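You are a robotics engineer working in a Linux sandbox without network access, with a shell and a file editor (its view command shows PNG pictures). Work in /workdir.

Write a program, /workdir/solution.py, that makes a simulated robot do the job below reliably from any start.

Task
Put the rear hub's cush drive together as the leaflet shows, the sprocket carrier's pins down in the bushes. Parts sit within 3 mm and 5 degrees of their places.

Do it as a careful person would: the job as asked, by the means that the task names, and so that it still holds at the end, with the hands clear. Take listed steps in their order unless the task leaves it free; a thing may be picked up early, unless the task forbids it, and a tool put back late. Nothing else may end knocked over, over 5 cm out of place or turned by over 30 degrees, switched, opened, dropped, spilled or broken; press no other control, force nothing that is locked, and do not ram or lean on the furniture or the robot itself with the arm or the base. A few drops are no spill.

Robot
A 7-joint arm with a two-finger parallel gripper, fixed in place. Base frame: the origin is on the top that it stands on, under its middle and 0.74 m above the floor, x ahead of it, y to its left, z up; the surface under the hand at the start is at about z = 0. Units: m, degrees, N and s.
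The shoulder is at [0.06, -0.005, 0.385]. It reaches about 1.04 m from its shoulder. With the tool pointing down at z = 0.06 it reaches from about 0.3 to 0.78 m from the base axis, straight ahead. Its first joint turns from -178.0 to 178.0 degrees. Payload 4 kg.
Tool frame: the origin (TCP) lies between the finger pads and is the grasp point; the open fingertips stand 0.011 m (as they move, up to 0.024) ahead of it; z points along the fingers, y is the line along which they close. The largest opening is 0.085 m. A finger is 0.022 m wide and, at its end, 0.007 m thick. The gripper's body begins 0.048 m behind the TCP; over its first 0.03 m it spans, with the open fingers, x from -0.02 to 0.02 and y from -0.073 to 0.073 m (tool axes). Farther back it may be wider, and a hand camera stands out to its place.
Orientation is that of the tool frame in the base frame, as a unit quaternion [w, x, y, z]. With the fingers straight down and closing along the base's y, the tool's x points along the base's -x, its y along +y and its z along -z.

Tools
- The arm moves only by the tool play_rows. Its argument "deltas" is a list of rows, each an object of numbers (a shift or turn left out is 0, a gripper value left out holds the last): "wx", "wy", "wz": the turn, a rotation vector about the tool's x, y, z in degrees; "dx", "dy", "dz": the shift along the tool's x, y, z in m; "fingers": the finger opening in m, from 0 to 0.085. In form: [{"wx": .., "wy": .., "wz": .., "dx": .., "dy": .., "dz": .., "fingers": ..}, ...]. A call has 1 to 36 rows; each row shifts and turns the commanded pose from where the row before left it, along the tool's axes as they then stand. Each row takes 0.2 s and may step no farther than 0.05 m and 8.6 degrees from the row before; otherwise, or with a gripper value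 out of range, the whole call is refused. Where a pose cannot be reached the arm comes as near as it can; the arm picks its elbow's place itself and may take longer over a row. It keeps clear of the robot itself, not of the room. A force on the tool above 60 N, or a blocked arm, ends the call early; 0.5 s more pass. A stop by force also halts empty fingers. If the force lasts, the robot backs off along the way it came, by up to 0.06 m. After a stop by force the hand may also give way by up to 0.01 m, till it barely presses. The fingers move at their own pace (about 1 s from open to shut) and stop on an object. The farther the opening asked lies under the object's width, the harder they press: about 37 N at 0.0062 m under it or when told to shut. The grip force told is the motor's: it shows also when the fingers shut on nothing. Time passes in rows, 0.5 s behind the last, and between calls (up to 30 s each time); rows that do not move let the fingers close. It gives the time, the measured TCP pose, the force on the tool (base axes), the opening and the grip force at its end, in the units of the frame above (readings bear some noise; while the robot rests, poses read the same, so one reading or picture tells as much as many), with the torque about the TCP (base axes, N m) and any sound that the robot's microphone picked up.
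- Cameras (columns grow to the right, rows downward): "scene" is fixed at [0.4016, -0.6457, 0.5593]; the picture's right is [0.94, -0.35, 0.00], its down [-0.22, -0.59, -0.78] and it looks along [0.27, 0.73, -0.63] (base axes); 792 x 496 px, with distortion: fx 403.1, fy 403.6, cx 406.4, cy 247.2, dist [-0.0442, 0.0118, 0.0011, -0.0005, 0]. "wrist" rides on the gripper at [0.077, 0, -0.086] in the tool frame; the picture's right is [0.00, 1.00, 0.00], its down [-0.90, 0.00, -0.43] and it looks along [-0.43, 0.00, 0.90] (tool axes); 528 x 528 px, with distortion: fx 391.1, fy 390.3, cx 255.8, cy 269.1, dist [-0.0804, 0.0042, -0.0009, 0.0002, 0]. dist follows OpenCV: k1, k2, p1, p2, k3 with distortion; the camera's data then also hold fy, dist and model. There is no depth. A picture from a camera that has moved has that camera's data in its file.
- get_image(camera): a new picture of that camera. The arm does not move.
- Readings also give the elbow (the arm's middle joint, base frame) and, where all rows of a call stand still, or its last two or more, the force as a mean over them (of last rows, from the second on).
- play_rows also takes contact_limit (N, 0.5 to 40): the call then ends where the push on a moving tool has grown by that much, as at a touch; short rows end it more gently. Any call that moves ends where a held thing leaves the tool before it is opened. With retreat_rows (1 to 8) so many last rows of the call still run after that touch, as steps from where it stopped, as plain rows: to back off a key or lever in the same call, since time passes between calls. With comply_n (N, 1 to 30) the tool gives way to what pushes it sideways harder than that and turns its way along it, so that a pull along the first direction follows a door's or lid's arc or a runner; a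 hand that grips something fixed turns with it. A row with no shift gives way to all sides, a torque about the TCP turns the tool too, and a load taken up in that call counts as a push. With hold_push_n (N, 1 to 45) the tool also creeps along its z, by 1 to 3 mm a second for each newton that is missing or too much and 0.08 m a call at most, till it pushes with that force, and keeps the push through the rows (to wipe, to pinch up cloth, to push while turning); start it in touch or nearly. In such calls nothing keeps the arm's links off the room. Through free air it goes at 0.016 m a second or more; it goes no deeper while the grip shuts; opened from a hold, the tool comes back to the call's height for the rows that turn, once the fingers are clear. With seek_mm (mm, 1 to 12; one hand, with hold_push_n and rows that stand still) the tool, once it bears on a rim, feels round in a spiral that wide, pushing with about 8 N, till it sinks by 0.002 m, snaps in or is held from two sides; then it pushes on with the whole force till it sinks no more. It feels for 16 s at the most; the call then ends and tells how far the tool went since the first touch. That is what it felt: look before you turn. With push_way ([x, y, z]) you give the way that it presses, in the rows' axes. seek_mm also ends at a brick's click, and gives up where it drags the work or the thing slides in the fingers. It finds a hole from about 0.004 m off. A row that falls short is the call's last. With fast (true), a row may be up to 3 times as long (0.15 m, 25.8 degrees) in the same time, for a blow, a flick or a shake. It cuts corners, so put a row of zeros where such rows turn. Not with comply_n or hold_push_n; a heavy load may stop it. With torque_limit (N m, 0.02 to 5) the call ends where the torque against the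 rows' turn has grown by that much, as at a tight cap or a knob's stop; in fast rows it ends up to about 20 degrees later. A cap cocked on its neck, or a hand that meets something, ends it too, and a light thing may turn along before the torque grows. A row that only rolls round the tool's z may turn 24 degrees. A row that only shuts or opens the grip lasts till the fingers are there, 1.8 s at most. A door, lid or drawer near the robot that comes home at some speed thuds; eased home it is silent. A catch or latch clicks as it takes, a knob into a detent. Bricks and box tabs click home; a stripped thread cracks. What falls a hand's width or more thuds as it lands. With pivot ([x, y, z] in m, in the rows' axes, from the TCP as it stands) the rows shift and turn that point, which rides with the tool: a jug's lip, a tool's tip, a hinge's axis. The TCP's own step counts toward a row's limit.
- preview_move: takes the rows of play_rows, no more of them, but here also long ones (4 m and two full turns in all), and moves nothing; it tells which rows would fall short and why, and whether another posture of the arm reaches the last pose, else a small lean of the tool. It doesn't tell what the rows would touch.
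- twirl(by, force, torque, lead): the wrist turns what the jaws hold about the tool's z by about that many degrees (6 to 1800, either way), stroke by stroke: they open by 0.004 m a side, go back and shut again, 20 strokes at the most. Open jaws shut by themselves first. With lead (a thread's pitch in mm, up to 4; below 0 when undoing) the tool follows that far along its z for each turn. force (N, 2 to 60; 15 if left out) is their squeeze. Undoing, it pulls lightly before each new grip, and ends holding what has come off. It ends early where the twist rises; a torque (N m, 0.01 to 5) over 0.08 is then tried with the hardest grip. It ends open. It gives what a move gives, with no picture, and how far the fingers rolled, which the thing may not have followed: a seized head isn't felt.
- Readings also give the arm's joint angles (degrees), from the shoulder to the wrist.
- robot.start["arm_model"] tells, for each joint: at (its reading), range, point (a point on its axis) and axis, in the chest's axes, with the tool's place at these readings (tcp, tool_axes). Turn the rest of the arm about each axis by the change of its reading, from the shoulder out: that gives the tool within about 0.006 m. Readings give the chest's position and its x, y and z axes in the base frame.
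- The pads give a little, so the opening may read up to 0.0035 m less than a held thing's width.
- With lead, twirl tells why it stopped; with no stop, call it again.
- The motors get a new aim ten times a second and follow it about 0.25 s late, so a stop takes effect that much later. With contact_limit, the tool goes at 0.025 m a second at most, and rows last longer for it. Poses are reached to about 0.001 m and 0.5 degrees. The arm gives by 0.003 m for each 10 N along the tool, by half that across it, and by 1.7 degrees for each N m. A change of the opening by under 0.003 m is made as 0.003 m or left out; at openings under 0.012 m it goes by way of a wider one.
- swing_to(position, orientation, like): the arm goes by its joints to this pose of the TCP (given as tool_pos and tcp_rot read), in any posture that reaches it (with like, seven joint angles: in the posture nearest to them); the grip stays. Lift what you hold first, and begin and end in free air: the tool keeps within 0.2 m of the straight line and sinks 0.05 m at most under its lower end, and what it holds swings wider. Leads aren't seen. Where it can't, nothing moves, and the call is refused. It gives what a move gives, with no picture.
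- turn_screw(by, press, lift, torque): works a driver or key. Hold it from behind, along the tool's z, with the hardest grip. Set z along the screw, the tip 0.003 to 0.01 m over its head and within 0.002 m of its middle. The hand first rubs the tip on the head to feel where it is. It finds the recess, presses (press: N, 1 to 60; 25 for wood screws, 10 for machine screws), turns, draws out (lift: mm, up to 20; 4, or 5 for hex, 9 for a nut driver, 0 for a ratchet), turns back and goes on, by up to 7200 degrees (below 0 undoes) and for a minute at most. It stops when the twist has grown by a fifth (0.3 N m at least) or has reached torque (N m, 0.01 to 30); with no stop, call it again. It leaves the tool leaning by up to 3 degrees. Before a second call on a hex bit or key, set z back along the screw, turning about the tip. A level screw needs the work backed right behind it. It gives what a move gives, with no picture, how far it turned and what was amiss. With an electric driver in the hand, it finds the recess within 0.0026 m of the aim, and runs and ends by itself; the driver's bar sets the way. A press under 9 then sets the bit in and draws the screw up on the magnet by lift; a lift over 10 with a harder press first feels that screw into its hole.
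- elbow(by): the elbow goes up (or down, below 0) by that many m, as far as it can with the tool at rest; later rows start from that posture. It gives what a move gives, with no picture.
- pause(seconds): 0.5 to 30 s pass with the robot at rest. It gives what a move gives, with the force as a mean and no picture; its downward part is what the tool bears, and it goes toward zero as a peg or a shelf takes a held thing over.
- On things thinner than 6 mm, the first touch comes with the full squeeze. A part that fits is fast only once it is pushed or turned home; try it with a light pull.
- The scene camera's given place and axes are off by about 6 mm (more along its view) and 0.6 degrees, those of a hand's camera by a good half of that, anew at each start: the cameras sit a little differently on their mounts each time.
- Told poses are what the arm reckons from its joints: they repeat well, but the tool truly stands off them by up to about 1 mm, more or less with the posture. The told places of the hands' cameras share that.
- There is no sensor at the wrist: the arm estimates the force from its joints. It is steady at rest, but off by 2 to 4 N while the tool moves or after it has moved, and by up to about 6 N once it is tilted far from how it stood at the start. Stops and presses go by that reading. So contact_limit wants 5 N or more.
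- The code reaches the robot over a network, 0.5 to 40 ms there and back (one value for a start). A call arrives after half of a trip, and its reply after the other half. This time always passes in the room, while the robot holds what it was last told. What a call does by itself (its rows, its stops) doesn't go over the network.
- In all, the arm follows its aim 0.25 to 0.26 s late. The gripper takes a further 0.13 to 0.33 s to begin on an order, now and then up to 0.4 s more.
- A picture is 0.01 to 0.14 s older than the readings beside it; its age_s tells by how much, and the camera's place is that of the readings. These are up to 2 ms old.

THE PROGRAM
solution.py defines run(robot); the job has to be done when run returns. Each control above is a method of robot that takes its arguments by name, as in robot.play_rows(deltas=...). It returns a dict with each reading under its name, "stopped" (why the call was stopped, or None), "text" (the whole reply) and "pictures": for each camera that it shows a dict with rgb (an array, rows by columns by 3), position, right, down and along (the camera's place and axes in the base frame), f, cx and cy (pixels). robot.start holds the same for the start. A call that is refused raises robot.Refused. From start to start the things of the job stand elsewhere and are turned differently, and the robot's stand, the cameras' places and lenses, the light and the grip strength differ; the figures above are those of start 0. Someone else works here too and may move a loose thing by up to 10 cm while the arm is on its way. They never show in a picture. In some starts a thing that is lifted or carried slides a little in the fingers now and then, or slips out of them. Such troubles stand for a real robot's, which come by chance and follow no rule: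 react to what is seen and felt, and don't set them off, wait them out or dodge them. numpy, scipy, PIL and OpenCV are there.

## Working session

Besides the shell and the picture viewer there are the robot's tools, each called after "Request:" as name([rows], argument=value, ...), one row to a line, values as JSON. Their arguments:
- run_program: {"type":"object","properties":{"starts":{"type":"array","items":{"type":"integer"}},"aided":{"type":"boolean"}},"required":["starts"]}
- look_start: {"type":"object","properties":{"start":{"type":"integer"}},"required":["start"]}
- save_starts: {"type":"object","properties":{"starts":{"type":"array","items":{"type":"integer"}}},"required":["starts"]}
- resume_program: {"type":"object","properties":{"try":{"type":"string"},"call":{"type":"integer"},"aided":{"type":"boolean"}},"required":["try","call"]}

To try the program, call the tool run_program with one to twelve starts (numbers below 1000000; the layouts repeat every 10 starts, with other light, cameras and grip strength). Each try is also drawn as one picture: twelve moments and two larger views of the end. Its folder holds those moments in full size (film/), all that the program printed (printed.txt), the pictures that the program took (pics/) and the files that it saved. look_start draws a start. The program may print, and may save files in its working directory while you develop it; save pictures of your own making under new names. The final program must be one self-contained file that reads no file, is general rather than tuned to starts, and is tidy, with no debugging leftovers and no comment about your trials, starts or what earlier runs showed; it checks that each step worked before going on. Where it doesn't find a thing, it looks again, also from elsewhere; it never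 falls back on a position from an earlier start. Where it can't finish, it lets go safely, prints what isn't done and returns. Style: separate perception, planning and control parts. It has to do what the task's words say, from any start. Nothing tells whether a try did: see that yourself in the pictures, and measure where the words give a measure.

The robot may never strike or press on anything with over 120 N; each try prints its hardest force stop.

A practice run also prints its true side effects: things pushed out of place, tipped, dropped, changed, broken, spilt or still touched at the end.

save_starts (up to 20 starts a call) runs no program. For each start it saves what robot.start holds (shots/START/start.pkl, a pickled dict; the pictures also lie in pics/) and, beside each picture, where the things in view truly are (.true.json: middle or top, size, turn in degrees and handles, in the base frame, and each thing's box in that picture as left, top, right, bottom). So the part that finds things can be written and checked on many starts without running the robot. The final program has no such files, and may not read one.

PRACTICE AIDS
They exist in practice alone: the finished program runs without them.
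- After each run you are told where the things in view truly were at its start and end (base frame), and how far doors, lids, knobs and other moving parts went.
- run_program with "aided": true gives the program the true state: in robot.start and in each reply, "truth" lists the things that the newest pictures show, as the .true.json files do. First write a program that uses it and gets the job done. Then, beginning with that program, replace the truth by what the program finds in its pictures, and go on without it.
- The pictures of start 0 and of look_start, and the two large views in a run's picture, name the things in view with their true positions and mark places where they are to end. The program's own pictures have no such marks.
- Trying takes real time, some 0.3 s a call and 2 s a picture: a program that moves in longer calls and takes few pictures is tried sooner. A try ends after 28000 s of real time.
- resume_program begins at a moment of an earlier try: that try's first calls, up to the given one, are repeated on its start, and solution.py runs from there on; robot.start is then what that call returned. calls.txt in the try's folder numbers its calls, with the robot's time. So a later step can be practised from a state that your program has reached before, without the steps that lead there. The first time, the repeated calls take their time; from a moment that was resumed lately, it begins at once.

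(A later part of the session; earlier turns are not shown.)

```bash
cd /workdir; sed -n 1,380p src/b_perception.py
```

```text
# =============================================================================
# Perception
#
# Things are found by colour, then measured by fitting the edges of their
# models to the pictures of the hand camera.
# =============================================================================

# A picture's channels are the logarithms of brightness, red over green and green over blue.
# An edge's contrast tells how they change on crossing it outward.
BRIGHTER, REDDER, YELLOWER, ANY = np.array([[1.0, 0, 0], [0, 1.0, 0], [0, 0, 1.0], [0, 0, 0]])


class Picture:
    """A picture of the hand camera. The mount is a shared correction of the camera's told place."""

    def __init__(self, data, mount, hand):
        self.mount, self.hand = mount, hand
        left, _, right = np.linalg.svd(np.array([data["right"], data["down"], data["along"]], float).T)
        self.told = np.array(data["position"], float), left @ right
        self.focal = np.array([data["f"], data.get("fy", data["f"])], float)
        self.centre = np.array([data["cx"], data["cy"]], float)
        self.distortion = np.array(data.get("dist", np.zeros(5)), float)
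        rgb = cv2.GaussianBlur(data["rgb"].astype(np.float32), (0, 0), 0.7)
        red, green, blue = np.moveaxis(np.log(rgb + 16), -1, 0)
        self.channels = np.dstack([np.log(rgb.mean(axis=2) + 16), red - green, green - blue])
        self.size = np.array(rgb.shape[1::-1])
        self.fingers = np.zeros(rgb.shape[:2], np.uint8)
        for box in finger_boxes(hand[2]):
            corners = self.project(hand[0] + np.array(list(product(*box))) @ hand[1].T)
            cv2.fillConvexPoly(self.fingers, cv2.convexHull(np.round(corners).astype(np.int32)), 1)
        self.fingers = cv2.dilate(self.fingers, np.ones((5, 5), np.uint8))

    @property
    def position(self):
        return self.told[0] + self.told[1] @ self.mount[:3]

    @property
    def axes(self):
        return self.told[1] @ Rotation.from_rotvec(self.mount[3:]).as_matrix()

    def project(self, points):
        seen = (points - self.position) @ self.axes
        x, y = np.moveaxis(np.clip(seen[..., :2] / np.maximum(seen[..., 2:], 1e-3), -1.3, 1.3), -1, 0)
        k1, k2, p1, p2, k3 = self.distortion
        r2 = x * x + y * y
        gain = 1 + r2 * (k1 + r2 * (k2 + r2 * k3))
        return self.centre + self.focal * np.stack([x * gain + 2 * p1 * x * y + p2 * (r2 + 2 * x * x),
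                                                    y * gain + 2 * p2 * x * y + p1 * (r2 + 2 * y * y)], axis=-1)

    def onto(self, pixel, height):
        """The point at a height that a pixel shows."""
        distorted = np.reshape((pixel - self.centre) / self.focal, (1, 1, 2))
        ray = self.axes @ np.append(cv2.undistortPoints(distorted, np.eye(3), self.distortion), 1.0)
        return self.position + ray * (height - self.position[2]) / min(ray[2], -1e-3)

    def scale(self, point):
        """Pixels to the metre at a point."""
        return self.focal[0] / max((point - self.position) @ self.axes[:, 2], 0.02)

    def shows(self, pixels):
        """Which pixels lie within the picture and off the fingers."""
        x, y = np.moveaxis(np.clip(np.round(pixels), 0, self.size - 1).astype(int), -1, 0)
        return (np.minimum(pixels, self.size - 1 - pixels).min(axis=-1) > 3) & (self.fingers[y, x] == 0)

    def sees(self, points, blockers):
        """Which points are in plain view."""
        rays = points + np.geomspace(0.003, 0.1, 14)[:, None, None] * unit(self.position - points)
        seen = self.shows(self.project(points))
        for blocker in blockers:
            seen &= blocker.distance(rays).min(axis=0) > -0.0005
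        return seen

    def in_the_way(self, things, body):
        """Those of the things that might hide some of a body."""
        size = np.linalg.norm(body.outline_points() - body.pos, axis=1).max()
        line = np.linspace(body.pos, self.position, 30)
        return [thing for thing in things if thing is not body and thing.distance(line).min() < size]

    def sample(self, pixels, image=None):
        image = self.channels if image is None else image
        grid = pixels.astype(np.float32).reshape(-1, pixels.shape[-2], 2)
        values = [cv2.remap(image, part, None, cv2.INTER_LINEAR, borderMode=cv2.BORDER_REPLICATE)
                  for part in np.array_split(grid, len(grid) // 30000 + 1)]
        return np.concatenate(values).reshape(pixels.shape[:-1] + image.shape[2:])


# --- edge models --------------------------------------------------------------

def circle(radius, height, contrast, centre=(0.0, 0.0), count=32, far_rise=0.0):
    """Edge points round a circle in a body's frame.

    A row holds the point, the tangent, the outward direction, the contrast, and how
    much higher the edge shows where it is on the side away from the eye.
    """
    out = spokes(count)
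    points = [*centre[:2], height] + radius * out
    return np.hstack([points, np.cross(UP, out), out, np.tile([*contrast, far_rise], (count, 1))])


def bolt_head(angle):
    """Edge points on the six flats of a bolt on the sprocket."""
    flats = circle(0.005, SPROCKET_FACE, YELLOWER, count=6, far_rise=0.005)
    edges = np.repeat(flats, 3, axis=0)
    edges[:, :3] += np.tile([-0.0017, 0.0, 0.0017], 6)[:, None] * edges[:, 3:6]
    edges[:, :9] = (edges[:, :9].reshape(-1, 3) @ turn("z", angle + 30).T).reshape(-1, 9)
    edges[:, :3] += 0.054 * spokes(1, angle)
    return edges


@lru_cache(maxsize=None)
def face_edges(kind):
    """The edges on a part's top face."""
    top = kind.length / 2
    if kind is HUB:
        edges = [circle(0.0227, top, -REDDER), circle(0.0174, top, REDDER),
                 circle(0.0668, top, BRIGHTER, count=60), circle(HUB.radius, top, -BRIGHTER, count=60)]
        for pocket in POCKET_CIRCLE * spokes(5):
            edges += [circle(0.0165, top, BRIGHTER, pocket, 24), circle(0.0202, top, -BRIGHTER, pocket, 24)]
    elif kind is CARRIER:
        face = SPROCKET_FACE - 0.001
        edges = [circle(kind.bore, top, BRIGHTER, far_rise=-0.0005),
                 circle(0.0498, face, YELLOWER, count=60, far_rise=-0.0047)]
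        edges += [circle(0.0034, face, YELLOWER + BRIGHTER / 2, hole, 8) for hole in 0.0654 * spokes(15)]
        edges += [bolt_head(angle) for angle in range(36, 360, 72)]
    elif kind is BUSH:
        edges = [circle(0.01355, top, BRIGHTER, count=36), circle(0.0083, top, -BRIGHTER, count=20),
                 circle(kind.bore, top, BRIGHTER, count=12)]
    else:
        edges = [circle(kind.bore, top, ANY, count=20)]
    return np.vstack(edges)


def cylinder_edges(kind, eye):
    """The edges of a small part for an eye at or above its mid-height, in its own frame."""
    contrast, blur = {TUBE: (-YELLOWER, 0.0003), BUSH: (ANY, 0.0), SPACER: (BRIGHTER, 0.00015)}[kind]
    radius, half, away = kind.radius - blur, kind.length / 2 - CHAMFER, max(np.hypot(*eye[:2]), 1e-6)
    face_on = (eye[2] - half) / np.hypot(away, eye[2] - half)
    edges = [face_edges(kind)] if face_on > 0.3 else []
    for end in (1, -1):
        rim = circle(radius, end * half, contrast)
        side_seen = rim[:, 6:9] @ eye > radius
        rim[side_seen, 6:9] = end * UP
        rim[~side_seen, 6:9] += UP
        if end < 0 or kind is not BUSH or face_on <= 0.3:
            edges.append(rim[side_seen != (end * eye[2] > half)])
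    if away > radius:
        for side in (1, -1):
            out = spokes(1, np.degrees(np.arctan2(eye[1], eye[0]) + side * np.arccos(radius / away)))[0]
            heights = np.linspace(-half, half, int(11 * np.sqrt(1 - face_on ** 2)) + 2)[1:-1]
            edges += [np.r_[radius * out + z * UP, UP, out, contrast, 0.0] for z in heights]
    return np.vstack(edges)


def facing(body, eye):
    """A small part's frame with z towards the end that is nearer to an eye."""
    return body.rot if (eye - body.pos) @ body.axis >= 0 else body.rot * [1, -1, -1]


def edges_of(body, eye):
    """The edges that a body shows to an eye, in the base frame."""
    if body.kind in SMALL_KINDS:
        rot = facing(body, eye)
        edges = cylinder_edges(body.kind, (eye - body.pos) @ rot)
    else:
        rot, edges = body.rot, face_edges(body.kind).copy()
        edges[:, 2] += edges[:, 12] * (np.sum(((eye - body.pos) @ rot - edges[:, :3]) * edges[:, 6:9], axis=1) < 0)
    return np.hstack([body.pos + edges[:, :3] @ rot.T, edges[:, 3:6] @ rot.T, edges[:, 6:9] @ rot.T, edges[:, 9:12]])


def skin_of(body, eye):
    """Points on a small part's visible side and on its visible face."""
    kind, rot = body.kind, facing(body, eye)
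    eye = (eye - body.pos) @ rot
    out = spokes(5 * 12, np.degrees(np.arctan2(eye[1], eye[0])))[[-8, -4, 0, 4, 8]]
    side = np.vstack([kind.radius * out + z * kind.length * UP for z in (-0.25, 0.0, 0.25)])
    face = (kind.radius + kind.bore) / 2 * spokes(12) + kind.length / 2 * UP
    face_on = unit(eye - kind.length / 2 * UP)[2]
    return body.pos + side[:15 * (face_on < 0.96)] @ rot.T, body.pos + face[:12 * (face_on > 0.3)] @ rot.T


def trace(picture, edges):
    """Where edges fall in a picture, and their outward normals there."""
    pixels, along, outward = (picture.project(edges[:, :3] + 1e-4 * step) for step in (0, edges[:, 3:6], edges[:, 6:9]))
    normals = unit((along - pixels)[:, ::-1] * [1, -1])
    return pixels, normals * np.where(np.sum((outward - pixels) * normals, axis=1) < 0, -1, 1)[:, None]


def clarity_of(strength):
    """How sure an edge of some strength is, from 0 to 1."""
    return np.maximum(strength - 0.03, 0) / (np.abs(strength) + 0.1)


def nearby_edges(picture, pixels, normals, contrast, reach):
    """For each edge point, how far along its normal the picture shows that edge, and how clearly."""
    def size(change):
        signed, unsigned = np.sum(change * contrast, axis=-1), np.linalg.norm(change * [1, 2, 2], axis=-1)
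        return np.where(contrast.any(axis=1), signed, unsigned)

    offsets = np.arange(-np.ceil(2 * reach) - 3, np.ceil(2 * reach) + 4) / 2
    across = pixels + offsets[:, None, None] * normals
    left, right = (picture.sample(across + normals[:, ::-1] * side) for side in ([1, -1], [-1, 1]))
    profile, offsets = (left + right) / 2, offsets[3:-3, None]
    strength = size(profile[4:] - profile[:-4])
    before, here, after = strength[:-2], strength[1:-1], strength[2:]
    clarity = np.where((here >= before) & (here > after), clarity_of(here - 1.5 * np.abs(size(left - right)[3:-3])), 0)
    places = offsets + np.clip(0.25 * (before - after) / np.minimum(before - 2 * here + after, -1e-6), -0.5, 0.5)
    best = np.argmax(clarity * (1 - 0.4 * (offsets / reach) ** 2), axis=0), np.arange(len(pixels))
    return places[best], clarity[best]


def leeway(shift, lift, tip, spin):
    """A prior from the expected errors: level and vertical shift, and turn about level and vertical axes."""
    return np.diag(1 / np.array([shift, shift, lift, *np.radians([tip, tip, spin])]) ** 2)


def edge_equations(body, picture, blockers, reach, round_only):
    """Rows for the edge points of a body: how each moves with its shift and turn, how far it is off, and its weight.

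    Distances in the picture count in units of the reach, which is given in pixels.
    """
    edges = edges_of(body, picture.position)
    if round_only:
        edges = edges[np.abs(np.sum((edges[:, :3] - body.pos) * edges[:, 3:6], axis=1)) < 1e-6]
    points, (pixels, normals) = edges[:, :3], trace(picture, edges)
    misses, clarity = nearby_edges(picture, pixels, normals, edges[:, 9:], reach)
    slopes = np.sum((picture.project(points + 1e-5 * np.eye(3)[:, None]) - pixels) * normals, axis=-1).T * 1e5
    weights = clarity * picture.sees(points, blockers) * min(reach, 2.0) ** 2
    return np.column_stack([slopes / reach, np.cross(points - body.pos, slopes) / reach, misses / reach, weights])


def fit(body, pictures, blockers, reach, prior, round_only=False):
    """The body moved onto its edges, which are sought within a reach that shrinks from the given one.

    The prior weighs shifts along, and turns about, the base axes.
    """
    drift, hiding = np.zeros(6), [picture.in_the_way(blockers, body) for picture in pictures]
    for reaches in np.geomspace([max(reach * picture.scale(body.pos), 2.5) for picture in pictures], 1.5, 5):
        rows = np.vstack([edge_equations(body, *view, round_only) for view in zip(pictures, hiding, reaches)])
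        jacobian, misses, step = rows[:, :6], rows[:, 6], np.zeros(6)
        for strictness in (1, 2, 3):
            weighted = jacobian.T * rows[:, 7] / (1 + (strictness * (misses - jacobian @ step)) ** 2)
            step = np.linalg.solve(weighted @ jacobian + prior, weighted @ misses - prior @ drift)
        body = Body(body.kind, body.pos + step[:3], Rotation.from_rotvec(step[3:]).as_matrix() @ body.rot)
        drift += step
    return body


def support(body, picture, blockers):
    """A body's edges, which of them are in view, and how well the picture bears out each, from 0 to 1."""
    edges = edges_of(body, picture.position)
    misses, clarity = nearby_edges(picture, *trace(picture, edges), edges[:, 9:], 2.0)
    seen = picture.sees(edges[:, :3], picture.in_the_way(blockers, body))
    return edges, seen, seen * clarity * np.exp(-0.5 * (misses / (0.6 + 0.0002 * picture.scale(body.pos))) ** 2)


def share_in_view(body, picture, blockers):
    return support(body, picture, blockers)[1].mean()


def agreement(body, picture, blockers=()):
    """The mean support of a body's edges. It takes half of them in view for a full mark."""
    _, seen, marks = support(body, picture, blockers)
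    return marks.sum() / max(seen.sum(), len(seen) / 2)


def fit_spun(body, picture, blockers, reach, prior):
    """Fit a hub or a carrier whose turn about its axis is not known yet."""
    body = fit(body, [picture], blockers, reach, prior, round_only=True)
    spun = [Body(body.kind, body.pos, body.rot @ turn("z", spin)) for spin in range(0, 72, 2)]
    return fit(max(spun, key=lambda option: agreement(option, picture)), [picture], blockers, 0.002, prior)


# --- the bench ----------------------------------------------------------------

def rings_in(picture, likeness, height, inner, outer):
    """The middles of level rings of some colour at a height, best first."""
    cell = inner / 8
    steps = np.arange(-0.5, 0.5, cell)
    grid = np.stack([*np.meshgrid(steps, steps), np.zeros((len(steps),) * 2)], axis=-1)
    points = picture.onto(picture.centre, height) + grid
    pixels = picture.project(points)
    view = (picture.shows(pixels) * picture.sample(pixels, likeness.astype(np.float32))).astype(np.float32)
    radius = cell * np.hypot(*np.meshgrid(*[np.arange(-int(1.5 * outer / cell), int(1.5 * outer / cell) + 1)] * 2))
    ring = (radius > inner) & (radius < outer)
    rest = (radius < 0.85 * inner) | ((radius > 1.15 * outer) & (radius < 1.5 * outer))
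    response = cv2.filter2D(view, -1, (ring / ring.sum() - rest / rest.sum()).astype(np.float32))
    peaks = (response == cv2.dilate(response, np.ones(ring.shape, np.uint8))) & (response > 0.25)
    return points[peaks][np.argsort(-response[peaks])][:4]


def find_hub(picture):
    """The hub, found by the red seal round its centre, or None."""
    _, red, yellow = np.moveaxis(picture.channels, -1, 0)
    for centre in rings_in(picture, ramp(red - np.maximum(yellow, 0), 0.1, 0.4), HUB_TOP, 0.0174, 0.0227):
        guess = Body(HUB, centre - HUB.length / 2 * UP, np.eye(3))
        hub = fit_spun(guess, picture, [], 0.004, leeway(0.005, 0.005, 0.01, 5))
        if agreement(hub, picture) > 0.27:
            return hub
    return None


def calibrate(pictures, hub):
    """Correct the pictures' shared camera mount so that they agree on the hub. Gives that hub, or None."""
    mount, marks = pictures[0].mount, HUB.length / 2 * UP + 0.05 * spokes(5)
    sightings = []
    for picture in pictures:
        seen = find_hub(picture)
        if seen and np.linalg.norm(seen.pos - hub.pos) < 0.04:
            seen.rot = turn("z", hub.yaw + wrap(seen.yaw - hub.yaw, 72))
            sightings.append((picture, picture.project(seen.to_world(marks))))
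    if len(sightings) < 4:
        return None

    def hub_at(x, y, yaw):
        return Body(HUB, np.array([x, y, HUB_TOP - HUB.length / 2]), turn("z", yaw))

    def misses(values):
        mount[:] = values[3:]
        points = hub_at(*values[:3]).to_world(marks)
        return np.concatenate([(picture.project(points) - pixels).ravel() for picture, pixels in sightings]
                              + [mount / np.repeat([0.004, 0.008], 3)])

    best = least_squares(misses, [*hub.pos[:2], hub.yaw, *mount], x_scale="jac").x
    if np.abs(misses(best)).max() < 4:
        return hub_at(*best[:3])
    mount[:] = 0.0
    return None


def best_place(pictures, likeness, corners, places, band):
    """Among places [x, y, yaw], that of a flat sheet whose rim is more alike inside than outside; and by how much."""
    corners = np.array(corners, float)
    rim, inward = [], []
    for a, b, c in zip(corners, np.roll(corners, -1, axis=0), np.roll(corners, -2, axis=0)):
        rim += list(np.linspace(a, b, int(np.linalg.norm(b - a) / 0.035) + 2)[1:-1])
        inward += [unit(c - b)] * (len(rim) - len(inward))
    pairs = np.array(rim) + band * np.array([1, -1])[:, None, None] * np.array(inward)
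    images = [likeness(*np.moveaxis(picture.channels, -1, 0)).astype(np.float32) for picture in pictures]
    scores = []
    for some in np.array_split(places, len(places) // 4000 + 1):
        points = np.einsum("nij,smj->snmi", turn("z", some[:, 2]), pairs) + (some * [1, 1, 0])[:, None]
        gain = count = 0
        for picture, image in zip(pictures, images):
            pixels = picture.project(points)
            seen, (inside, outside) = picture.shows(pixels).all(axis=0), picture.sample(pixels, image)
            gain, count = gain + np.sum(seen * (inside - outside), axis=1), count + seen.sum(axis=1)
        scores.append(gain / (count + 0.2 * len(rim)))
    scores = np.concatenate(scores)
    return places[np.argmax(scores)], scores.max()


def settle_place(pictures, likeness, corners, places):
    """The best of some coarsely spaced places, refined; None if the sheet does not show."""
    place, score = best_place(pictures, likeness, corners, places, 0.009)
    for step in (0.003, 0.001):
        around = np.array(list(product(range(-4, 5), repeat=3))) * [step, step, 150 * step]
        place, score = best_place(pictures, likeness, corners, place + around, 1.5 * step + 0.001)
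    return place if score > 0.25 else None


def places_round(centre, yaws, ahead, aside):
    return np.array([[*(centre[:2] + rot[:2, :2] @ offset), yaw]
                     for yaw, rot in zip(yaws, turn("z", yaws)) for offset in product(ahead, aside)])


def find_board(pictures, hub):
    """The board, by the colour that it has round the hub, or None."""
    ring = np.append(hub.pos[:2], BOARD_TOP) + 0.105 * spokes(40)
    colour = np.median([picture.sample(picture.project(ring)) for picture in pictures], axis=(0, 1))

    def likeness(bright, red, yellow):
        return ramp(np.hypot(red - colour[1], yellow - colour[2]), 0.25, 0.08) * ramp(bright - colour[0], -1.1, -0.7)

    corners = [np.append(signs * BOARD_SIZE / 2, BOARD_TOP) for signs in ((1, 1), (-1, 1), (-1, -1), (1, -1))]
    offsets = np.arange(-0.06, 0.061, 0.01)
    place = settle_place(pictures, likeness, corners, places_round(hub.pos, np.arange(0.0, 180, 2.5), offsets, offsets))
    return None if place is None else Board(place[:2], place[2])


def find_leaflet(pictures, board):
```

```bash
cd /workdir; sed -n 380,745p src/b_perception.py
```

```text
def find_leaflet(pictures, board):
    """The leaflet that faces one of the board's sides, by its white margin, or None."""
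    def likeness(bright, red, yellow):
        return ramp(bright - np.median(bright), -0.15, 0.3) * ramp(np.hypot(red, yellow), 0.25, 0.12)

    half = LEAFLET_WIDTH / 2
    corners = [[0, -half, 0], [0, half, 0], [LEAFLET_RUN, half, LEAFLET_HEIGHT], [LEAFLET_RUN, -half, LEAFLET_HEIGHT]]
    places = [places_round(board.xy, board.yaw + 90 * side + np.arange(-8.0, 8.1, 2), BOARD_SIZE[side % 2] / 2
                           + np.arange(0.01, 0.15, 0.008), np.arange(-0.15, 0.151, 0.012)) for side in range(4)]
    place = settle_place(pictures, likeness, corners, np.vstack(places))
    return None if place is None else Leaflet(place[:2], place[2])


# --- the loose parts ------------------------------------------------------------

def colour_match(part, picture, blockers):
    """How well a small part's colours show where it is supposed to be, from 0 to 1."""
    def colour(points):
        pixels = picture.project(points[picture.sees(points, picture.in_the_way(blockers, part))])
        return np.median(picture.sample(pixels), axis=0) if len(pixels) > 2 else None

    side, face = map(colour, skin_of(part, picture.position))
    ring = picture.project(part.pos) + 0.035 * picture.scale(part.pos) * spokes(24)[:, :2]
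    shown = [seen for seen in (side, face) if seen is not None]
    if not shown or not picture.shows(ring).any():
        return 0.0
    around = np.median(picture.sample(ring[picture.shows(ring)])[:, 0])
    brass = max(min(ramp(yellow - red, 0.08, 0.18), ramp(yellow + 0.5 * max(bright - 5.1, 0), 0.22, 0.36))
                for bright, red, yellow in shown)
    if part.kind is TUBE:
        return brass
    if part.kind is SPACER:
        dark = ramp(around - face[0], 0.1, 0.35) if side is None else ramp(around - side[0], 0.5, 0.85)
        return dark * ramp(shown[0][2], 0.22, 0.14)
    if face is None:
        return ramp(around - side[0], 0.9, 0.6) * ramp(side[2], 0.24, 0.14)
    return (1 - brass) * ramp(around - face[0], 0.2, 0.5)


def edge_maps(patch):
    """How clearly a patch shows an edge, for 3 sorts of contrast and 16 outward directions."""
    dx, dy = (cv2.Sobel(patch, cv2.CV_32F, *order, scale=0.25) for order in ((1, 0), (0, 1)))
    change = np.array([c * dx + s * dy for c, s, _ in spokes(16).astype(np.float32)])
    strength = np.stack([change[..., 0], np.linalg.norm(change, axis=-1), change[..., 2]])
    clarity = clarity_of(strength - 0.8 * np.abs(np.roll(strength, 4, axis=1)))
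    cross = cv2.getStructuringElement(cv2.MORPH_CROSS, (3, 3))
    return np.array([[cv2.dilate(one, cross) for one in sort] for sort in clarity])


def rough_matches(picture, spot, kinds, attitudes):
    """Slide the outlines of small parts round a spot.

    Yields (part, pixel) for the best match of each kind: upright, tipped over, and tipped over crosswise to that.
    """
    half, slide = 40, 16
    middle, zoom = picture.project(spot), 650 / picture.scale(spot)
    grid = middle + np.stack(np.meshgrid(*[np.arange(-half - 0.25, half + 0.5, 0.5)] * 2), axis=-1) / zoom
    patch = cv2.resize(picture.sample(grid), None, fx=0.5, fy=0.5, interpolation=cv2.INTER_AREA)
    maps = edge_maps(patch) * picture.shows(grid[::2, ::2])
    if np.sum(maps[1, :, 12:-12, 12:-12].max(axis=0) > 0.45) < 100:
        return
    windows = np.lib.stride_tricks.sliding_window_view(maps, (2 * slide + 1,) * 2, axis=(2, 3))
    for kind in kinds:
        if kind is TUBE and np.sum(patch[..., 2] - patch[..., 1] > 0.18) < 40:
            continue
        matches = []
        for rot in attitudes:
            part = Body(kind, spot, rot)
            edges = edges_of(part, picture.position)
            pixels, normals = trace(picture, edges)
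            x, y = np.clip(np.round((pixels - middle) * zoom).astype(int) + half - slide, 0, 2 * (half - slide)).T
            contrast = edges[:, 9:]
            sort = np.where(contrast.any(axis=1), np.abs(contrast).argmax(axis=1), 1)
            direction = np.round(np.arctan2(*normals.T[::-1]) * 8 / np.pi).astype(int) + 8 * (contrast.sum(axis=1) < 0)
            _, score, _, best = cv2.minMaxLoc(windows[sort, direction % 16, y, x].mean(axis=0))
            matches.append((score, part, middle + (np.array(best) - slide) / zoom))
        upright, others = matches[0], sorted(matches[1:], key=lambda match: -match[0])
        crosswise = next(match for match in others if abs(match[1].axis @ others[0][1].axis) < 0.6)
        yield from (match[1:] for match in (upright, others[0], crosswise) if match[0] > 0.36)


def rests_flat(part):
    """Whether a part stands or lies level on the board or the bench."""
    foot = part.pos[2] - part.half_height
    return min(abs(foot), abs(foot - BOARD_TOP)) < 0.002 and abs(wrap(part.tilt, 90)) < 1


def resting_prior(part):
    return leeway(0.005, 1e-5, 0.01, 10) if rests_flat(part) else leeway(0.005, 0.005, 8, 8)


def spots_in_view(picture, scene, height, farthest):
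    """Points at a height over the board and the bench round it, each with its distance from the hub or the carrier."""
    steps = [np.arange(-side / 2 - 0.26, side / 2 + 0.27, 0.04) for side in BOARD_SIZE]
    spots = scene.board.to_world(list(product(*steps, [height])))
    spots = spots[(np.linalg.norm(spots - picture.position, axis=1) < farthest) & picture.sees(spots, scene.fixtures())]
    distances = [np.linalg.norm(spots[:, :2] - body.pos[:2], axis=1) for body in scene.large_bodies()]
    return zip(spots, np.min(distances, axis=0))


def placements(part, pixel, picture, scene):
    """A part that shows at a pixel, as it could rest on the board, on the bench or across the board's edge."""
    for floor in (BOARD_TOP, 0.0):
        guess = replace(part, pos=picture.onto(pixel, floor + part.half_height))
        margin = scene.board.margin(guess.pos)
        if any(thing.distance(guess.pos) < 0.006 for thing in [scene.hub, *scene.fixtures()]):
            continue
        if margin > -0.004 if floor else margin < -0.006:
            yield guess, resting_prior(guess)
        if floor and -0.016 < margin < 0.004:
            yield guess, leeway(0.005, 0.005, 15, 15)


def find_small_parts(picture, scene):
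    """Candidates for the small parts on the board and the bench."""
    kinds = [kind for kind in SMALL_KINDS if kind in scene.wanted()]
    attitudes = [np.eye(3)] + [frame_along(axis) for axis in spokes(24)[:12]]
    for spot, distance in spots_in_view(picture, scene, 0.022, 0.6):
        for part, pixel in rough_matches(picture, spot, kinds, attitudes) if distance > 0.07 else ():
            for guess, prior in placements(part, pixel, picture, scene):
                seen = fit(guess, [picture], scene.large_bodies(), 0.003, prior)
                yield seen
                if seen.kind is BUSH and seen.tilt > 45 and agreement(seen, picture) > 0.24:
                    # a shadow or a gleam along its side may have been taken for its outline
                    for aside in (0.005, -0.005):
                        yield fit(replace(seen, pos=seen.pos + aside * seen.rot[:, 1]), [picture], [], 0.002, prior)


def find_carrier(picture, scene):
    """Candidates for the carrier, found by its yellow sprocket."""
    _, red, yellow = np.moveaxis(picture.channels, -1, 0)
    leaning = [np.eye(3)] + [Rotation.from_rotvec(15 * axis, degrees=True).as_matrix() for axis in spokes(6)]
    for centre in rings_in(picture, ramp(yellow - red, 0.12, 0.25), 0.05, 0.05, 0.075):
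        line = np.linspace(centre, picture.position, 30)
        if scene.board.margin(centre) < -0.2 or any(thing.distance(line).min() < 0 for thing in scene.fixtures()):
            continue
        for rot, height in product(leaning, (0.044, 0.07)):
            guess = Body(CARRIER, picture.onto(picture.project(centre), height) - SPROCKET_FACE * rot[:, 2], rot)
            carrier = fit_spun(guess, picture, [], 0.008, leeway(0.01, 0.01, 5, 5))
            yield on_its_pins(carrier, picture, scene)
            if agreement(carrier, picture) > 0.42:
                return


def on_its_pins(carrier, picture, scene):
    """A carrier that is about level just over the board, fitted again at the height that it must have."""
    height = BOARD_TOP + CARRIER.length / 2 + 0.04 * np.radians(carrier.tilt)
    if carrier.tilt > 4 or abs(carrier.pos[2] - height) > 0.012 or scene.board.margin(carrier.pos) < 0:
        return carrier
    top = picture.onto(picture.project(carrier.pos + SPROCKET_FACE * carrier.axis), height + SPROCKET_FACE)
    guess = replace(carrier, pos=top - SPROCKET_FACE * carrier.axis)
    return fit(guess, [picture], [], 0.003, leeway(0.005, 0.0001, 2, 5))


def overlap(part, other, picture):
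    """The share of the smaller of two parts' outlines that the other covers in a picture."""
    hulls = [cv2.convexHull(picture.project(body.outline_points()).astype(np.float32)) for body in (part, other)]
    return cv2.intersectConvexConvex(*hulls)[0] / max(min(map(cv2.contourArea, hulls)), 1.0)


def belief(part, picture, blockers):
    """How sure a picture is of a part that was not expected there: by its whole outline and its colours."""
    if part.kind is CARRIER:
        return agreement(part, picture)
    edges, seen, marks = support(part, picture, blockers)
    tall = picture.in_the_way([thing for thing in blockers if not isinstance(thing, Board)], part)
    whole = ramp(picture.sees(edges[:, :3], tall).mean(), 0.65, 0.85) * ramp(seen.mean(), 0.4, 0.6)
    sure = marks.sum() / max(seen.sum(), 1) * whole * colour_match(part, picture, blockers)
    sure *= 1.0 if rests_flat(part) else 0.8
    if sure and not len(skin_of(part, picture.position)[1]):
        along, across = edges[:, 6:9] @ part.axis, edges[:, 6:9] @ np.cross(part.axis, picture.position - part.pos)
        borders = [along > 0.5, along < -0.5, (abs(along) < 0.5) & (across > 0), (abs(along) < 0.5) & (across < 0)]
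        weakest = sorted(marks[border].sum() / max(border.sum(), 1) for border in borders)
        sure *= ramp(weakest[0] if part.kind is BUSH else weakest[1], 0.04, 0.16)
    return sure


def measure_at_rest(body, picture, blockers, prior=None, least=0.2):
    """A body measured anew close to where it was, or None if it does not show there."""
    seen = fit(body, [picture], blockers, 0.004, resting_prior(body) if prior is None else prior)
    colour = colour_match(seen, picture, blockers) if body.kind in SMALL_KINDS else 1.0
    seen.mark = agreement(seen, picture, blockers) * (0.6 + 0.4 * colour)
    return seen if seen.mark > least else None


def measure_in_hand(part, picture):
    """The tool-frame pose of a part between the pads, where it may have slid or swung; None if it does not show."""
    position, axes, _ = picture.hand
    across = unit(np.cross(axes[:, 1], part.axis))
    frame = np.kron(np.eye(2), np.column_stack([across, np.cross(part.axis, across), part.axis]))
    prior = frame @ np.diag(1 / np.array([0.002, 0.001, 0.003, *np.radians([0.5, 3, 4])]) ** 2) @ frame.T
    held, best, best_mark = part.into(position, axes), None, 0.24
    for swing in (0, 15, -15):
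        for slide in (0.0, 0.005, 0.01):
            guess = held.out_of(np.zeros(3), turn("y", swing)).out_of(position - slide * UP, axes)
            seen = fit(guess, [picture], [], 0.003, prior)
            if agreement(seen, picture) > best_mark:
                best, best_mark = seen.into(position, axes), agreement(seen, picture)
        if best_mark > 0.35:
            break
    return best


def surest_first(parts):
    return sorted(parts, key=lambda part: -part.mark)


def laid_flat(part):
    """For a part that seemed to lean on the board's edge: how it would lie flat on the bench or the board."""
    if part.kind is CARRIER or part.tilt < 45 or part.pos[2] > 0.035 or rests_flat(part):
        return []
    rot = frame_along(unit(part.axis * [1, 1, 0]))
    return [Body(part.kind, np.append(part.pos[:2], floor + part.kind.radius), rot) for floor in (0.0, BOARD_TOP)]


def follow_parts(picture, scene):
    """Measure the known loose parts anew and forget those that ought to show but don't. Gives those that show."""
    shown = []
    for part in list(scene.loose):
        blockers = scene.solids(without=part)
        in_view = share_in_view(part, picture, blockers) * (np.linalg.norm(part.pos - picture.position) < 0.45)
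        guesses = [part, *laid_flat(part)] if in_view > 0.4 else []
        seen = surest_first(filter(None, (measure_at_rest(guess, picture, blockers) for guess in guesses)))[:1]
        if seen or in_view > 0.8:
            scene.loose.remove(part)
        scene.loose += seen
        shown += seen
    return shown


def update_parts(picture, scene):
    """Bring the scene's loose parts up to date: follow the known ones, then add those that are new."""
    shown = follow_parts(picture, scene)

    def same_thing(part, other):
        if CARRIER in (part.kind, other.kind):
            return part.kind is other.kind
        return overlap(part, other, picture) > 0.3 if other in shown else np.linalg.norm(part.pos - other.pos) < 0.025

    def admit(candidates):
        blockers = scene.fixtures() + scene.large_bodies()
        rated = [replace(part, mark=belief(part, picture, blockers)) for part in candidates]
        for part in surest_first(rated):
            rivals = [other for other in scene.loose if same_thing(part, other)]
            least = 0.21 + 0.15 * ramp(-scene.board.margin(part.pos), 0.08, 0.2)
            if part.mark > max([least] + [rival.mark + 0.03 for rival in rivals if rival in shown]):
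                scene.loose = [other for other in scene.loose if other not in rivals] + [part]
                shown.append(part)

    if CARRIER in scene.wanted() and not any(part.kind is CARRIER and part.mark > 0.35 for part in shown):
        admit(find_carrier(picture, scene))
    admit(find_small_parts(picture, scene))
    for kind in SMALL_KINDS:
        surplus = surest_first(part for part in scene.loose if part.kind is kind)[scene.wanted().count(kind):]
        scene.loose = [part for part in scene.loose if part not in surplus or part.mark > 0.35]


# --- on top of the hub and the carrier --------------------------------------------

def follow_hub(picture, scene, held=()):
    """Measure the hub anew, by the carrier once that covers it. Tells whether it shows about where it was."""
    blockers = [part for part in [*held, *scene.fitted()] if part.kind in SMALL_KINDS]
    level = leeway(0.005, 1e-5, 0.01, 5)
    seen = measure_at_rest(scene.platforms()[0], picture, blockers, level, least=0.13 if held else 0.25)
    if seen:
        scene.move_hub(seen.pos, seen.yaw)
    return seen is not None


def find_moved_hub(picture, scene):
    """Look for the hub, or for the carrier on it, all over the board. Tells whether it was found."""
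    top = scene.platforms()[0]
    for seen in [find_hub(picture)] if top.kind is HUB else find_carrier(picture, scene):
        if seen and agreement(seen, picture) > 0.27 and scene.board.margin(seen.pos) > 0:
            scene.move_hub(picture.onto(picture.project(seen.pos), top.pos[2]), seen.yaw)
            if top.kind is HUB:
                scene.filled.clear()    # which pocket is which has to be seen anew
            follow_hub(picture, scene)
            return True
    return False


def shows_seated(picture, scene, seat):
    """Whether a picture from close above shows a part right down in a seat."""
    sight = picture.position - seat.target.pos
    if np.linalg.norm(sight) > 0.36 or unit(sight)[2] < 0.7:
        return False
    blockers = [scene.hub, *scene.fitted()]
    seen = fit(seat.target, [picture], blockers, 0.003, leeway(0.001, 0.003, 1, 5))
    return agreement(seen, picture, blockers) > 0.32 and seat.holds(seen)


def update_seats(pictures, scene, indices, needed):
    """Count those of some seats as filled that enough of the pictures show so."""
    for index in sorted(set(indices) - scene.filled):
        seat = scene.seats[index]
        ready = seat.target.kind in (TUBE, BUSH) or scene.filled >= set(range(index))
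        if ready and sum(shows_seated(picture, scene, seat) for picture in pictures) >= needed:
            scene.filled.add(index)
            scene.loose = [part for part in scene.loose if np.linalg.norm(part.pos - seat.target.pos) > 0.015]


def register(picture, body, blockers):
    """Shift a picture's camera so that it shows a resting body just where that is known to be."""
    blockers = [part for part in blockers if part.kind in SMALL_KINDS]
    seen = measure_at_rest(body, picture, blockers, leeway(0.003, 0.002, 0.01, 2))
    if seen:
        picture.told = picture.told[0] + body.pos - seen.pos, picture.told[1]


def fallen_mark(part, picture, blockers):
    """How well a picture bears out a part on bare metal, whose gleam may tint it."""
    return agreement(part, picture, blockers) * (0.3 + 0.7 * colour_match(part, picture, blockers))


def fallen_candidates(picture, scene, under):
    """The likeliest small parts, in any attitude, that one picture shows on a body. Their depth is uncertain."""
    kinds = [kind for kind in SMALL_KINDS if kind in scene.wanted()]
    attitudes = [np.eye(3)] + [frame_along(axis) for axis in spokes(24)[:12]]
    attitudes += [frame_along(unit(axis + rise * UP)) for axis in spokes(12) for rise in (0.6, 1.7)]
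    steps = np.arange(-0.1, 0.11, 0.033)
    spots = under.pos + [[x, y, 0.028] for x, y in product(steps, steps) if np.hypot(x, y) < 0.115]
    found = []
    for spot in spots[picture.shows(picture.project(spots))]:
        for part, pixel in rough_matches(picture, spot, kinds, attitudes):
            guess = replace(part, pos=picture.onto(pixel, spot[2]))
            seen = fit(guess, [picture], [], 0.003, leeway(0.01, 0.01, 15, 15))
            found.append(replace(seen, mark=fallen_mark(seen, picture, [])))
    return surest_first(found)[:25]


def find_fallen_parts(pictures, scene, under):
    """The small parts on a body that pictures from several sides agree on."""
    blockers = [*scene.large_bodies(), *scene.fitted()]

    def mark(part):
        marks = [fallen_mark(part, picture, blockers) for picture in pictures]
        return (np.mean(marks) + np.min(marks)) / 2

    def rough_mark(part):
        return sum(nearby_edges(picture, *trace(picture, edges), edges[:, 9:], 4.0)[1].mean()
                   for picture in pictures for edges in [edges_of(part, picture.position)])

    found = []
    for picture in pictures:
        for part in fallen_candidates(picture, scene, under):
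            pixel, heights = picture.project(part.pos), under.pos[2] + np.arange(-0.004, 0.052, 0.005)
            guess = max((replace(part, pos=picture.onto(pixel, z)) for z in heights), key=rough_mark)
            seen = fit(guess, pictures, blockers, 0.004, leeway(0.01, 0.01, 15, 15))
            found.append(replace(seen, mark=mark(seen)))
    return surest_first(found)


def update_fallen_parts(pictures, scene, under):
    """Bring up to date what lies on a body, from pictures that show it from several sides."""
    scene.loose = [part for part in scene.loose if part.kind is CARRIER or rests_flat(part)
                   or np.linalg.norm(part.pos[:2] - under.pos[:2]) > 0.11]
    for part in find_fallen_parts(pictures, scene, under):
        others = [body for body in scene.bodies() if body.kind in SMALL_KINDS]
        if (part.mark > 0.29 and all(np.linalg.norm(part.pos - other.pos) > 0.022 for other in others)
                and all(body.distance(part.pos) > 0.0 for body in scene.large_bodies())):
            scene.loose.append(part)
```

```bash
cd /workdir; grep -n "207\.\|20[5-9]\.[0-9], 40" runs/020_start656/trace.txt | head -5; n=$(grep -n "FALSE" runs/020_start656/trace.txt | head -1 | cut -d: -f1); sed -n "$((n-25)),$((n+40))p" runs/020_start656/trace.txt | cut -c1-200; cat dev/push.py; sed -n 58,100p src/c_planning.py
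```

```text
113:      observe 5 [0, 1, 2, 3, 4] [] FALSE ['bush[207.6, 402.5, 27.0]t0.0', 'bush[209.0, 343.9, 27.0]t0.0']
116:      observe 4 [0, 1, 2, 3, 4] [] FALSE ['bush[207.6, 402.5, 27.0]t0.0']
117:      observe 4 [0, 1, 2, 3, 4] [] FALSE ['bush[207.6, 402.5, 27.0]t0.0']
118:      observe 4 [0, 1, 2, 3, 4] [] FALSE ['bush[207.6, 402.5, 27.0]t0.0']
121:      observe 4 [0, 1, 2, 3, 4] [] FALSE ['bush[207.6, 402.5, 27.0]t0.0']
[39s c29] pick tube[381.6, 323.4, 31.0]t0.0 fit
      observe 8 [] [] 
       play_rows tcp [0.3797, 0.3241, 0.0582] F [-1.4, 1.0, -1.5] w 0.0416 E 0.638 J [31, 53, -22, 104, 37, 30, 73] 
[82s c37] insert 0
       play_rows tcp [0.2555, 0.3795, 0.0721] F [0.8, 1.8, 0.1] w 0.0259 E 0.6611 J [48, 49, -21, 110, 35, 26, 56] 
[93s c44] confirm {0}
       play_rows tcp [0.1798, 0.4031, 0.0566] F [-6.4, 3.0, -1.7] w 0.0 E 0.6588 J [82, 49, 13, 112, -29, 22, -62] 
SHOVE 1 [7.0, -2.0, 0.0] was [256.0, 381.0, 28.0] [([0.259, 0.379, 0.028], -90.0)]
[109s c52] pick bush[316.3, 523.0, 27.0]t0.0 fit
      observe 7 [0] [] 
       play_rows tcp [0.3183, 0.5217, 0.0509] F [1.4, -0.6, -1.1] w 0.0465 E 0.5828 J [74, 62, 20, 77, -25, 45, -61] 
       play_rows tcp [0.3182, 0.5217, 0.0512] F [1.3, -0.6, -1.0] w 0.0465 E 0.5828 J [74, 62, 20, 77, -25, 45, -61] 
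[123s c61] insert 1
       play_rows tcp [0.3087, 0.3785, 0.0688] F [-1.2, -0.5, -2.3] w 0.0301 E 0.6569 J [65, 49, 14, 106, -25, 29, -48] 
[135s c70] confirm {0, 1}
[135s c71] pick bush[165.2, 522.6, 27.0]t0.0 fit
      observe 6 [0, 1] [] 
       play_rows tcp [0.1659, 0.5213, 0.0506] F [0.2, -1.1, -1.0] w 0.0455 E 0.6089 J [90, 58, 19, 89, -26, 38, -73] 
[148s c79] insert 2
       play_rows tcp [0.2676, 0.4301, 0.1] F [-0.7, 0.4, -2.5] w 0.0 E 0.6721 J [71, 47, 11, 101, -14, 33, -38] stopped in row 8: the held thing left the tool; the commanded pose is now the measured o
Looking again: the arm stopped short (stopped in row 8: the held thing left the tool; the commanded pose is now the measured one).
[150s c81] recover
      observe 5 [0, 1] ['cush '] 
[156s c86]  locate_hub
[159s c89]  inspect hub[259.5, 379.9, 28.0]t0.0
      observe 6 [0, 1] [] FALSE ['bush[234.3, 476.3, 27.0]t90.0']
      observe 6 [0, 1] [] FALSE ['bush[234.0, 476.8, 27.0]t90.0']
      observe 5 [0, 1] ['cush '] 
      fallen 3 ['bush[236.6, 469.5, 30.4]t77.2m0.42'] [0, 1] 14.3
[172s c98]  inspect carrier[291.2, 179.0, 37.2]t1.2
      observe 6 [0, 1] [] 
      observe 6 [0, 1] [] 
      observe 6 [0, 1] [] 
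      fallen 3 ['bush[236.6, 469.5, 30.4]t77.2m0.42'] [0, 1] 12.3
[203s c107] pick bush[325.5, 608.3, 27.0]t0.0 fit
      observe 6 [0, 1] [] 
       play_rows tcp [0.3255, 0.6073, 0.0506] F [1.2, -0.1, -0.9] w 0.0465 E 0.5169 J [75, 71, 25, 53, -27, 61, -83] 
[235s c115] insert 2
       play_rows tcp [0.2744, 0.4239, 0.0685] F [2.0, -0.1, -2.1] w 0.0301 E 0.651 J [68, 50, 9, 101, -15, 30, -34] 
[246s c122] confirm {0, 1, 2}
       play_rows tcp [0.2198, 0.4035, 0.0569] F [-6.6, 3.9, 1.2] w 0.0 E 0.6489 J [56, 51, -18, 109, 34, 25, 52] 
SHOVE 3 [34.0, -20.0, 0.0] was [260.0, 379.0, 28.0] [([0.291, 0.362, 0.028], -89.0)]
[264s c133] pick bush[228.1, 642.7, 27.0]t0.0 fit
      observe 5 [0, 1, 2] [] FALSE ['bush[236.6, 469.5, 30.4]t77.2']
       play_rows tcp [0.2307, 0.6425, 0.0526] F [-0.1, -0.8, -1.6] w 0.0465 E 0.5121 J [67, 73, -23, 50, 26, 61, 63] 
[278s c141] insert 3
Looking again: the rear wheel hub is not where it was.
[282s c144] recover
[282s c144]  set_down
       play_rows tcp [0.3212, 0.5201, 0.0526] F [-1.5, -2.0, 3.8] w 0.0297 E 0.5741 J [51, 64, -24, 75, 29, 47, 67] 
      observe 5 [0, 1, 2] [] FALSE ['bush[346.9, 359.7, 27.0]t0.0']
[296s c154]  locate_hub
[301s c157]  inspect hub[291.9, 362.1, 28.0]t0.0
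      observe 5 [0, 1, 2] [] 
      observe 5 [0, 1, 2] [] 
      observe 5 [0, 1, 2] [] 
      fallen 3 [] [0, 1, 2] 13.9
[312s c166]  inspect carrier[291.3, 178.9, 37.9]t0.6
      observe 5 [0, 1, 2] [] 
      observe 5 [0, 1, 2] [] 
      observe 5 [0, 1, 2] [] 
      fallen 3 [] [0, 1, 2] 12.6
[345s c175] pick bush[320.7, 523.8, 27.0]t0.0 fit
      observe 5 [0, 1, 2] [] 
       play_rows tcp [0.3216, 0.5222, 0.0519] F [-0.5, 0.4, -1.5] w 0.0465 E 0.5761 J [53, 63, -21, 75, 26, 46, 54] 
[377s c183] insert 3
# ---------------- hub shoves (development only) ----------------
PRNG=None; SHOVED=set()
_confirm=Job.confirm
def confirm(self,indices):
    global PRNG
    _confirm(self,indices)
    s=self.scene; n=len(s.filled)
    if PRNG is None: PRNG=np.random.default_rng(int(abs(self.arm.mount[0]*1e9)))
    if n in SHOVED or n==8 or PRNG.random()>[0,.6,.3,.5,.3,.3,.7,.8][n]: return
    SHOVED.add(n)
    for _ in range(200):
        a=PRNG.uniform(0,360); d=spokes(1,a)[0]; by=PRNG.choice([PRNG.uniform(.005,.012),PRNG.uniform(.012,.05)])
        new=s.hub.pos+by*d; p=s.hub.pos*[1,1,0]-.108*d+.056*UP
        pose=as_poses(p,tool_axes(np.array([0,0,0,a+PRNG.choice([0,180]),0,0.])))
        if s.board.margin(new)>.088 and np.linalg.norm(new[:2]-s.board.xy)<.075 and all(b.distance(new)>.1 for b in s.loose) and np.isfinite(strain(pose)) and clearance(s,pose,0.002).min()>.003: break
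    else: return
    self.travel([shifted(pose,.06*UP)],[0.0]); self.arm.follow([pose],stride=.012)
    self.arm.feel(shifted(pose,(by+.108-.011-(.079 if n==7 else .0717))*d),force=38)
    self.arm.follow([shifted(self.arm.aim,-.01*d)],stride=.012); self.rise(.09); self.arm.look()
    print('SHOVE',n,np.round(by*d*1e3).tolist(),'was',np.round(s.hub.pos*1e3).tolist(),[(t['centre'],t['yaw']) for t in STATE['truth'] if t['name']==HUB.name])
Job.confirm=confirm
    """Where the arm's middle joints are with the elbow at its highest."""
    wrist = backed_off(poses, WRIST_TO_TCP)[..., :3]
    span = np.linalg.norm(wrist - SHOULDER, axis=-1, keepdims=True)
    out = (wrist - SHOULDER) / span
    cosine = np.clip((span ** 2 + FOREARM ** 2 - UPPER_ARM ** 2) / (2 * span * FOREARM), -1, 1)
    return wrist - FOREARM * (cosine * out + np.sqrt(1 - cosine ** 2) * np.cross(unit(np.cross(UP, out)), out)), wrist


def strain(poses, slack=0.0):
    """How awkward poses are for the arm with its elbow up; infinite where they are out of reach."""
    axes = tool_axes(poses)
    tool_y, tool_z = axes[..., 1], axes[..., 2]
    elbow, wrist = elbow_and_wrist(poses)
    span = np.linalg.norm(wrist - SHOULDER, axis=-1)
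    sideways = unit(np.cross(UP, wrist - SHOULDER))
    forearm = unit(wrist - elbow)
    hinge = np.cross(forearm, tool_z)
    bend = np.degrees(np.arccos(np.clip(np.sum(forearm * tool_z, -1), -1, 1)))
    inward_bend = np.degrees(np.arcsin(np.clip(np.sum(hinge * sideways, -1), -1, 1)))
    hinge = hinge + 0.4 * sideways
    twist = np.degrees(np.arctan2(np.sum(np.cross(tool_y, hinge) * tool_z, -1), np.sum(tool_y * hinge, -1)))
    rough = poses[..., 3] - azimuth(wrist)
    last_joint = np.abs(180 + rough + wrap(twist - rough))
    cost = (np.maximum(span - 0.69, 0) / 0.03 + np.maximum(0.28 - span, 0) / 0.03 + np.maximum(bend - 95, 0) / 15
            + np.maximum(last_joint - 110, 0) / 30 + np.maximum(15 - inward_bend, 0) / 25)
    within = ((span < 0.728 + 0.004 * slack) & (span > 0.252 - 0.006 * slack) & (bend < 112 + 4 * slack)
              & (last_joint < 155 + 40 * slack) & (inward_bend > -25 - 15 * slack)
              & (np.linalg.norm(poses[..., :2] - SHOULDER[:2], axis=-1) > 0.2 - 0.03 * slack))
    return np.where(within, cost, np.inf)


@lru_cache(maxsize=None)
def hand_points(opening_mm):
    """Points on the hand's skin and the extra room that each needs for its spacing."""
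    points, padding = [], []
    for index, box in enumerate(finger_boxes(opening_mm / 1000) + HAND_BOXES):
        spacing, pad = (0.007, 0.0) if index < 4 else (0.01, 0.001) if index < 6 else (0.022, 0.006)
        grid = np.array(list(product(*[np.linspace(a, b, int(np.ceil(abs(b - a) / spacing)) + 1) for a, b in box])))
        skin = np.any([np.isclose(grid[:, i], end) for i in range(3) for end in box[i]], axis=0)
        points.append(grid[skin])
        padding.append(np.full(skin.sum(), pad))
    return np.vstack(points), np.concatenate(padding)
```

```bash
cd /workdir; sed -n 92,150p runs/020_start656/trace.txt | cut -c1-200
```

```text
[420s c215]  inspect carrier[292.1, 180.7, 37.6]t0.8
      observe 4 [0, 1, 2, 3] [] 
      observe 4 [0, 1, 2, 3] [] 
      observe 4 [0, 1, 2, 3] [] 
      fallen 3 [] [0, 1, 2, 3] 12.5
[453s c224] pick bush[263.2, 480.9, 27.0]t90.0 stand
      observe 4 [0, 1, 2, 3] [] 
       play_rows tcp [0.2581, 0.4871, 0.0435] F [-1.3, -0.6, -2.0] w 0.0458 E 0.4701 J [78, 78, -7, 48, 28, 88, 26] 
[487s c232] set_down
       play_rows tcp [0.2723, 0.568, 0.0396] F [1.0, -1.5, -0.6] w 0.0301 E 0.3699 J [19, 93, -61, 72, 19, 42, 93] stopped in row 6: the force on the tool changed by as much a
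[500s c239] pick bush[260.1, 580.9, 27.0]t0.0 fit
       elbow tcp [0.2726, 0.5686, 0.0993] F [2.6, -1.2, -2.3] w 0.0395 E 0.5392 J [41, 69, -9, 76, -55, 58, 136] 
      observe 4 [0, 1, 2, 3] [] 
       play_rows tcp [0.2609, 0.5804, 0.051] F [1.0, 0.4, -1.4] w 0.0455 E 0.556 J [82, 66, 24, 68, -28, 52, 82] 
[517s c248] insert 4
       play_rows tcp [0.2536, 0.3332, 0.0684] F [0.4, 0.9, -0.5] w 0.0301 E 0.679 J [66, 46, 9, 119, -23, 17, 128] 
[529s c255] confirm {0, 1, 2, 3, 4}
       play_rows tcp [0.3346, 0.3511, 0.0571] F [9.1, -2.3, -2.4] w 0.0 E 0.5799 J [85, 62, 52, 109, -69, 48, -10] 
Looking again: the arm stopped short (out of reach).
[547s c264] recover
       elbow tcp [0.3386, 0.3505, 0.1] F [-0.8, -1.7, -2.3] w 0.0 E 0.6791 J [64, 45, 18, 107, -26, 31, -43] 
      observe 5 [0, 1, 2, 3, 4] [] FALSE ['bush[207.6, 402.5, 27.0]t0.0', 'bush[209.0, 343.9, 27.0]t0.0']
[553s c269]  locate_hub
[559s c272]  inspect hub[255.2, 372.9, 28.0]t0.0
      observe 4 [0, 1, 2, 3, 4] [] FALSE ['bush[207.6, 402.5, 27.0]t0.0']
      observe 4 [0, 1, 2, 3, 4] [] FALSE ['bush[207.6, 402.5, 27.0]t0.0']
      observe 4 [0, 1, 2, 3, 4] [] FALSE ['bush[207.6, 402.5, 27.0]t0.0']
      fallen 3 [] [0, 1, 2, 3, 4] 13.3
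[570s c281]  inspect carrier[291.6, 181.1, 37.3]t0.5
      observe 4 [0, 1, 2, 3, 4] [] FALSE ['bush[207.6, 402.5, 27.0]t0.0']
      observe 4 [0, 1, 2, 3, 4] [] FALSE ['bush[207.6, 402.5, 27.0]t0.0']
      observe 4 [0, 1, 2, 3, 4] [] FALSE ['bush[207.6, 402.5, 27.0]t0.0']
      fallen 3 [] [0, 1, 2, 3, 4] 12.9
[600s c290] pick bush[125.4, 654.1, 15.0]t90.0 stand
      observe 4 [0, 1, 2, 3, 4] [] FALSE ['bush[207.6, 402.5, 27.0]t0.0']
       play_rows tcp [0.1118, 0.6542, 0.032] F [-0.2, -1.6, -2.1] w 0.0465 E 0.4541 J [101, 80, -2, 44, 41, 71, 57] 
[643s c299] set_down
       play_rows tcp [0.2372, 0.5937, 0.0398] F [0.7, -0.5, -2.0] w 0.0297 E 0.382 J [36, 91, -48, 47, 0, 68, 112] stopped in row 6: the force on the tool changed by as much a
[657s c306] pick bush[221.2, 601.2, 27.0]t0.0 fit
       elbow tcp [0.2361, 0.5939, 0.0998] F [0.4, -1.6, -1.4] w 0.0399 E 0.4799 J [46, 77, -13, 52, -38, 75, 127] 
      observe 4 [0, 1, 2, 3, 4] [] FALSE ['bush[207.6, 402.5, 27.0]t0.0']
       play_rows tcp [0.2212, 0.6007, 0.0523] F [-0.5, -0.5, -1.4] w 0.0458 E 0.5609 J [80, 65, 12, 65, -14, 51, 98] 
[675s c315] insert 5
       play_rows tcp [0.2706, 0.3268, 0.0692] F [-0.5, 1.2, -1.7] w 0.0301 E 0.681 J [61, 45, 5, 119, -13, 16, 122] 
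[688s c322] confirm {0, 1, 2, 3, 4, 5}
      observe 3 [0, 1, 2, 3, 4, 5] [] FALSE ['bush[207.6, 402.5, 27.0]t0.0']
      observe 3 [0, 1, 2, 3, 4, 5] [] FALSE ['bush[207.6, 402.5, 27.0]t0.0']
      observe 3 [0, 1, 2, 3, 4, 5] [] FALSE ['bush[207.6, 402.5, 27.0]t0.0']
      observe 3 [0, 1, 2, 3, 4, 5] [] FALSE ['bush[207.6, 402.5, 27.0]t0.0']
      observe 3 [0, 1, 2, 3, 4, 5] [] FALSE ['bush[207.6, 402.5, 27.0]t0.0']
      observe 3 [0, 1, 2, 3, 4, 5] [] FALSE ['bush[207.6, 402.5, 27.0]t0.0']
      observe 3 [0, 1, 2, 3, 4, 5] [] FALSE ['bush[207.6, 402.5, 27.0]t0.0']
      observe 3 [0, 1, 2, 3, 4, 5] [] FALSE ['bush[207.6, 402.5, 27.0]t0.0']
      observe 3 [0, 1, 2, 3, 4, 5] [] FALSE ['bush[207.6, 402.5, 27.0]t0.0']
      observe 3 [0, 1, 2, 3, 4, 5] [] FALSE ['bush[207.6, 402.5, 27.0]t0.0']
      observe 3 [0, 1, 2, 3, 4, 5] [] FALSE ['bush[207.6, 402.5, 27.0]t0.0']
      observe 3 [0, 1, 2, 3, 4, 5] [] FALSE ['bush[207.6, 402.5, 27.0]t0.0']
      observe 3 [0, 1, 2, 3, 4, 5] [] FALSE ['bush[207.6, 402.5, 27.0]t0.0']
      observe 3 [0, 1, 2, 3, 4, 5] [] FALSE ['bush[207.6, 402.5, 27.0]t0.0']
```

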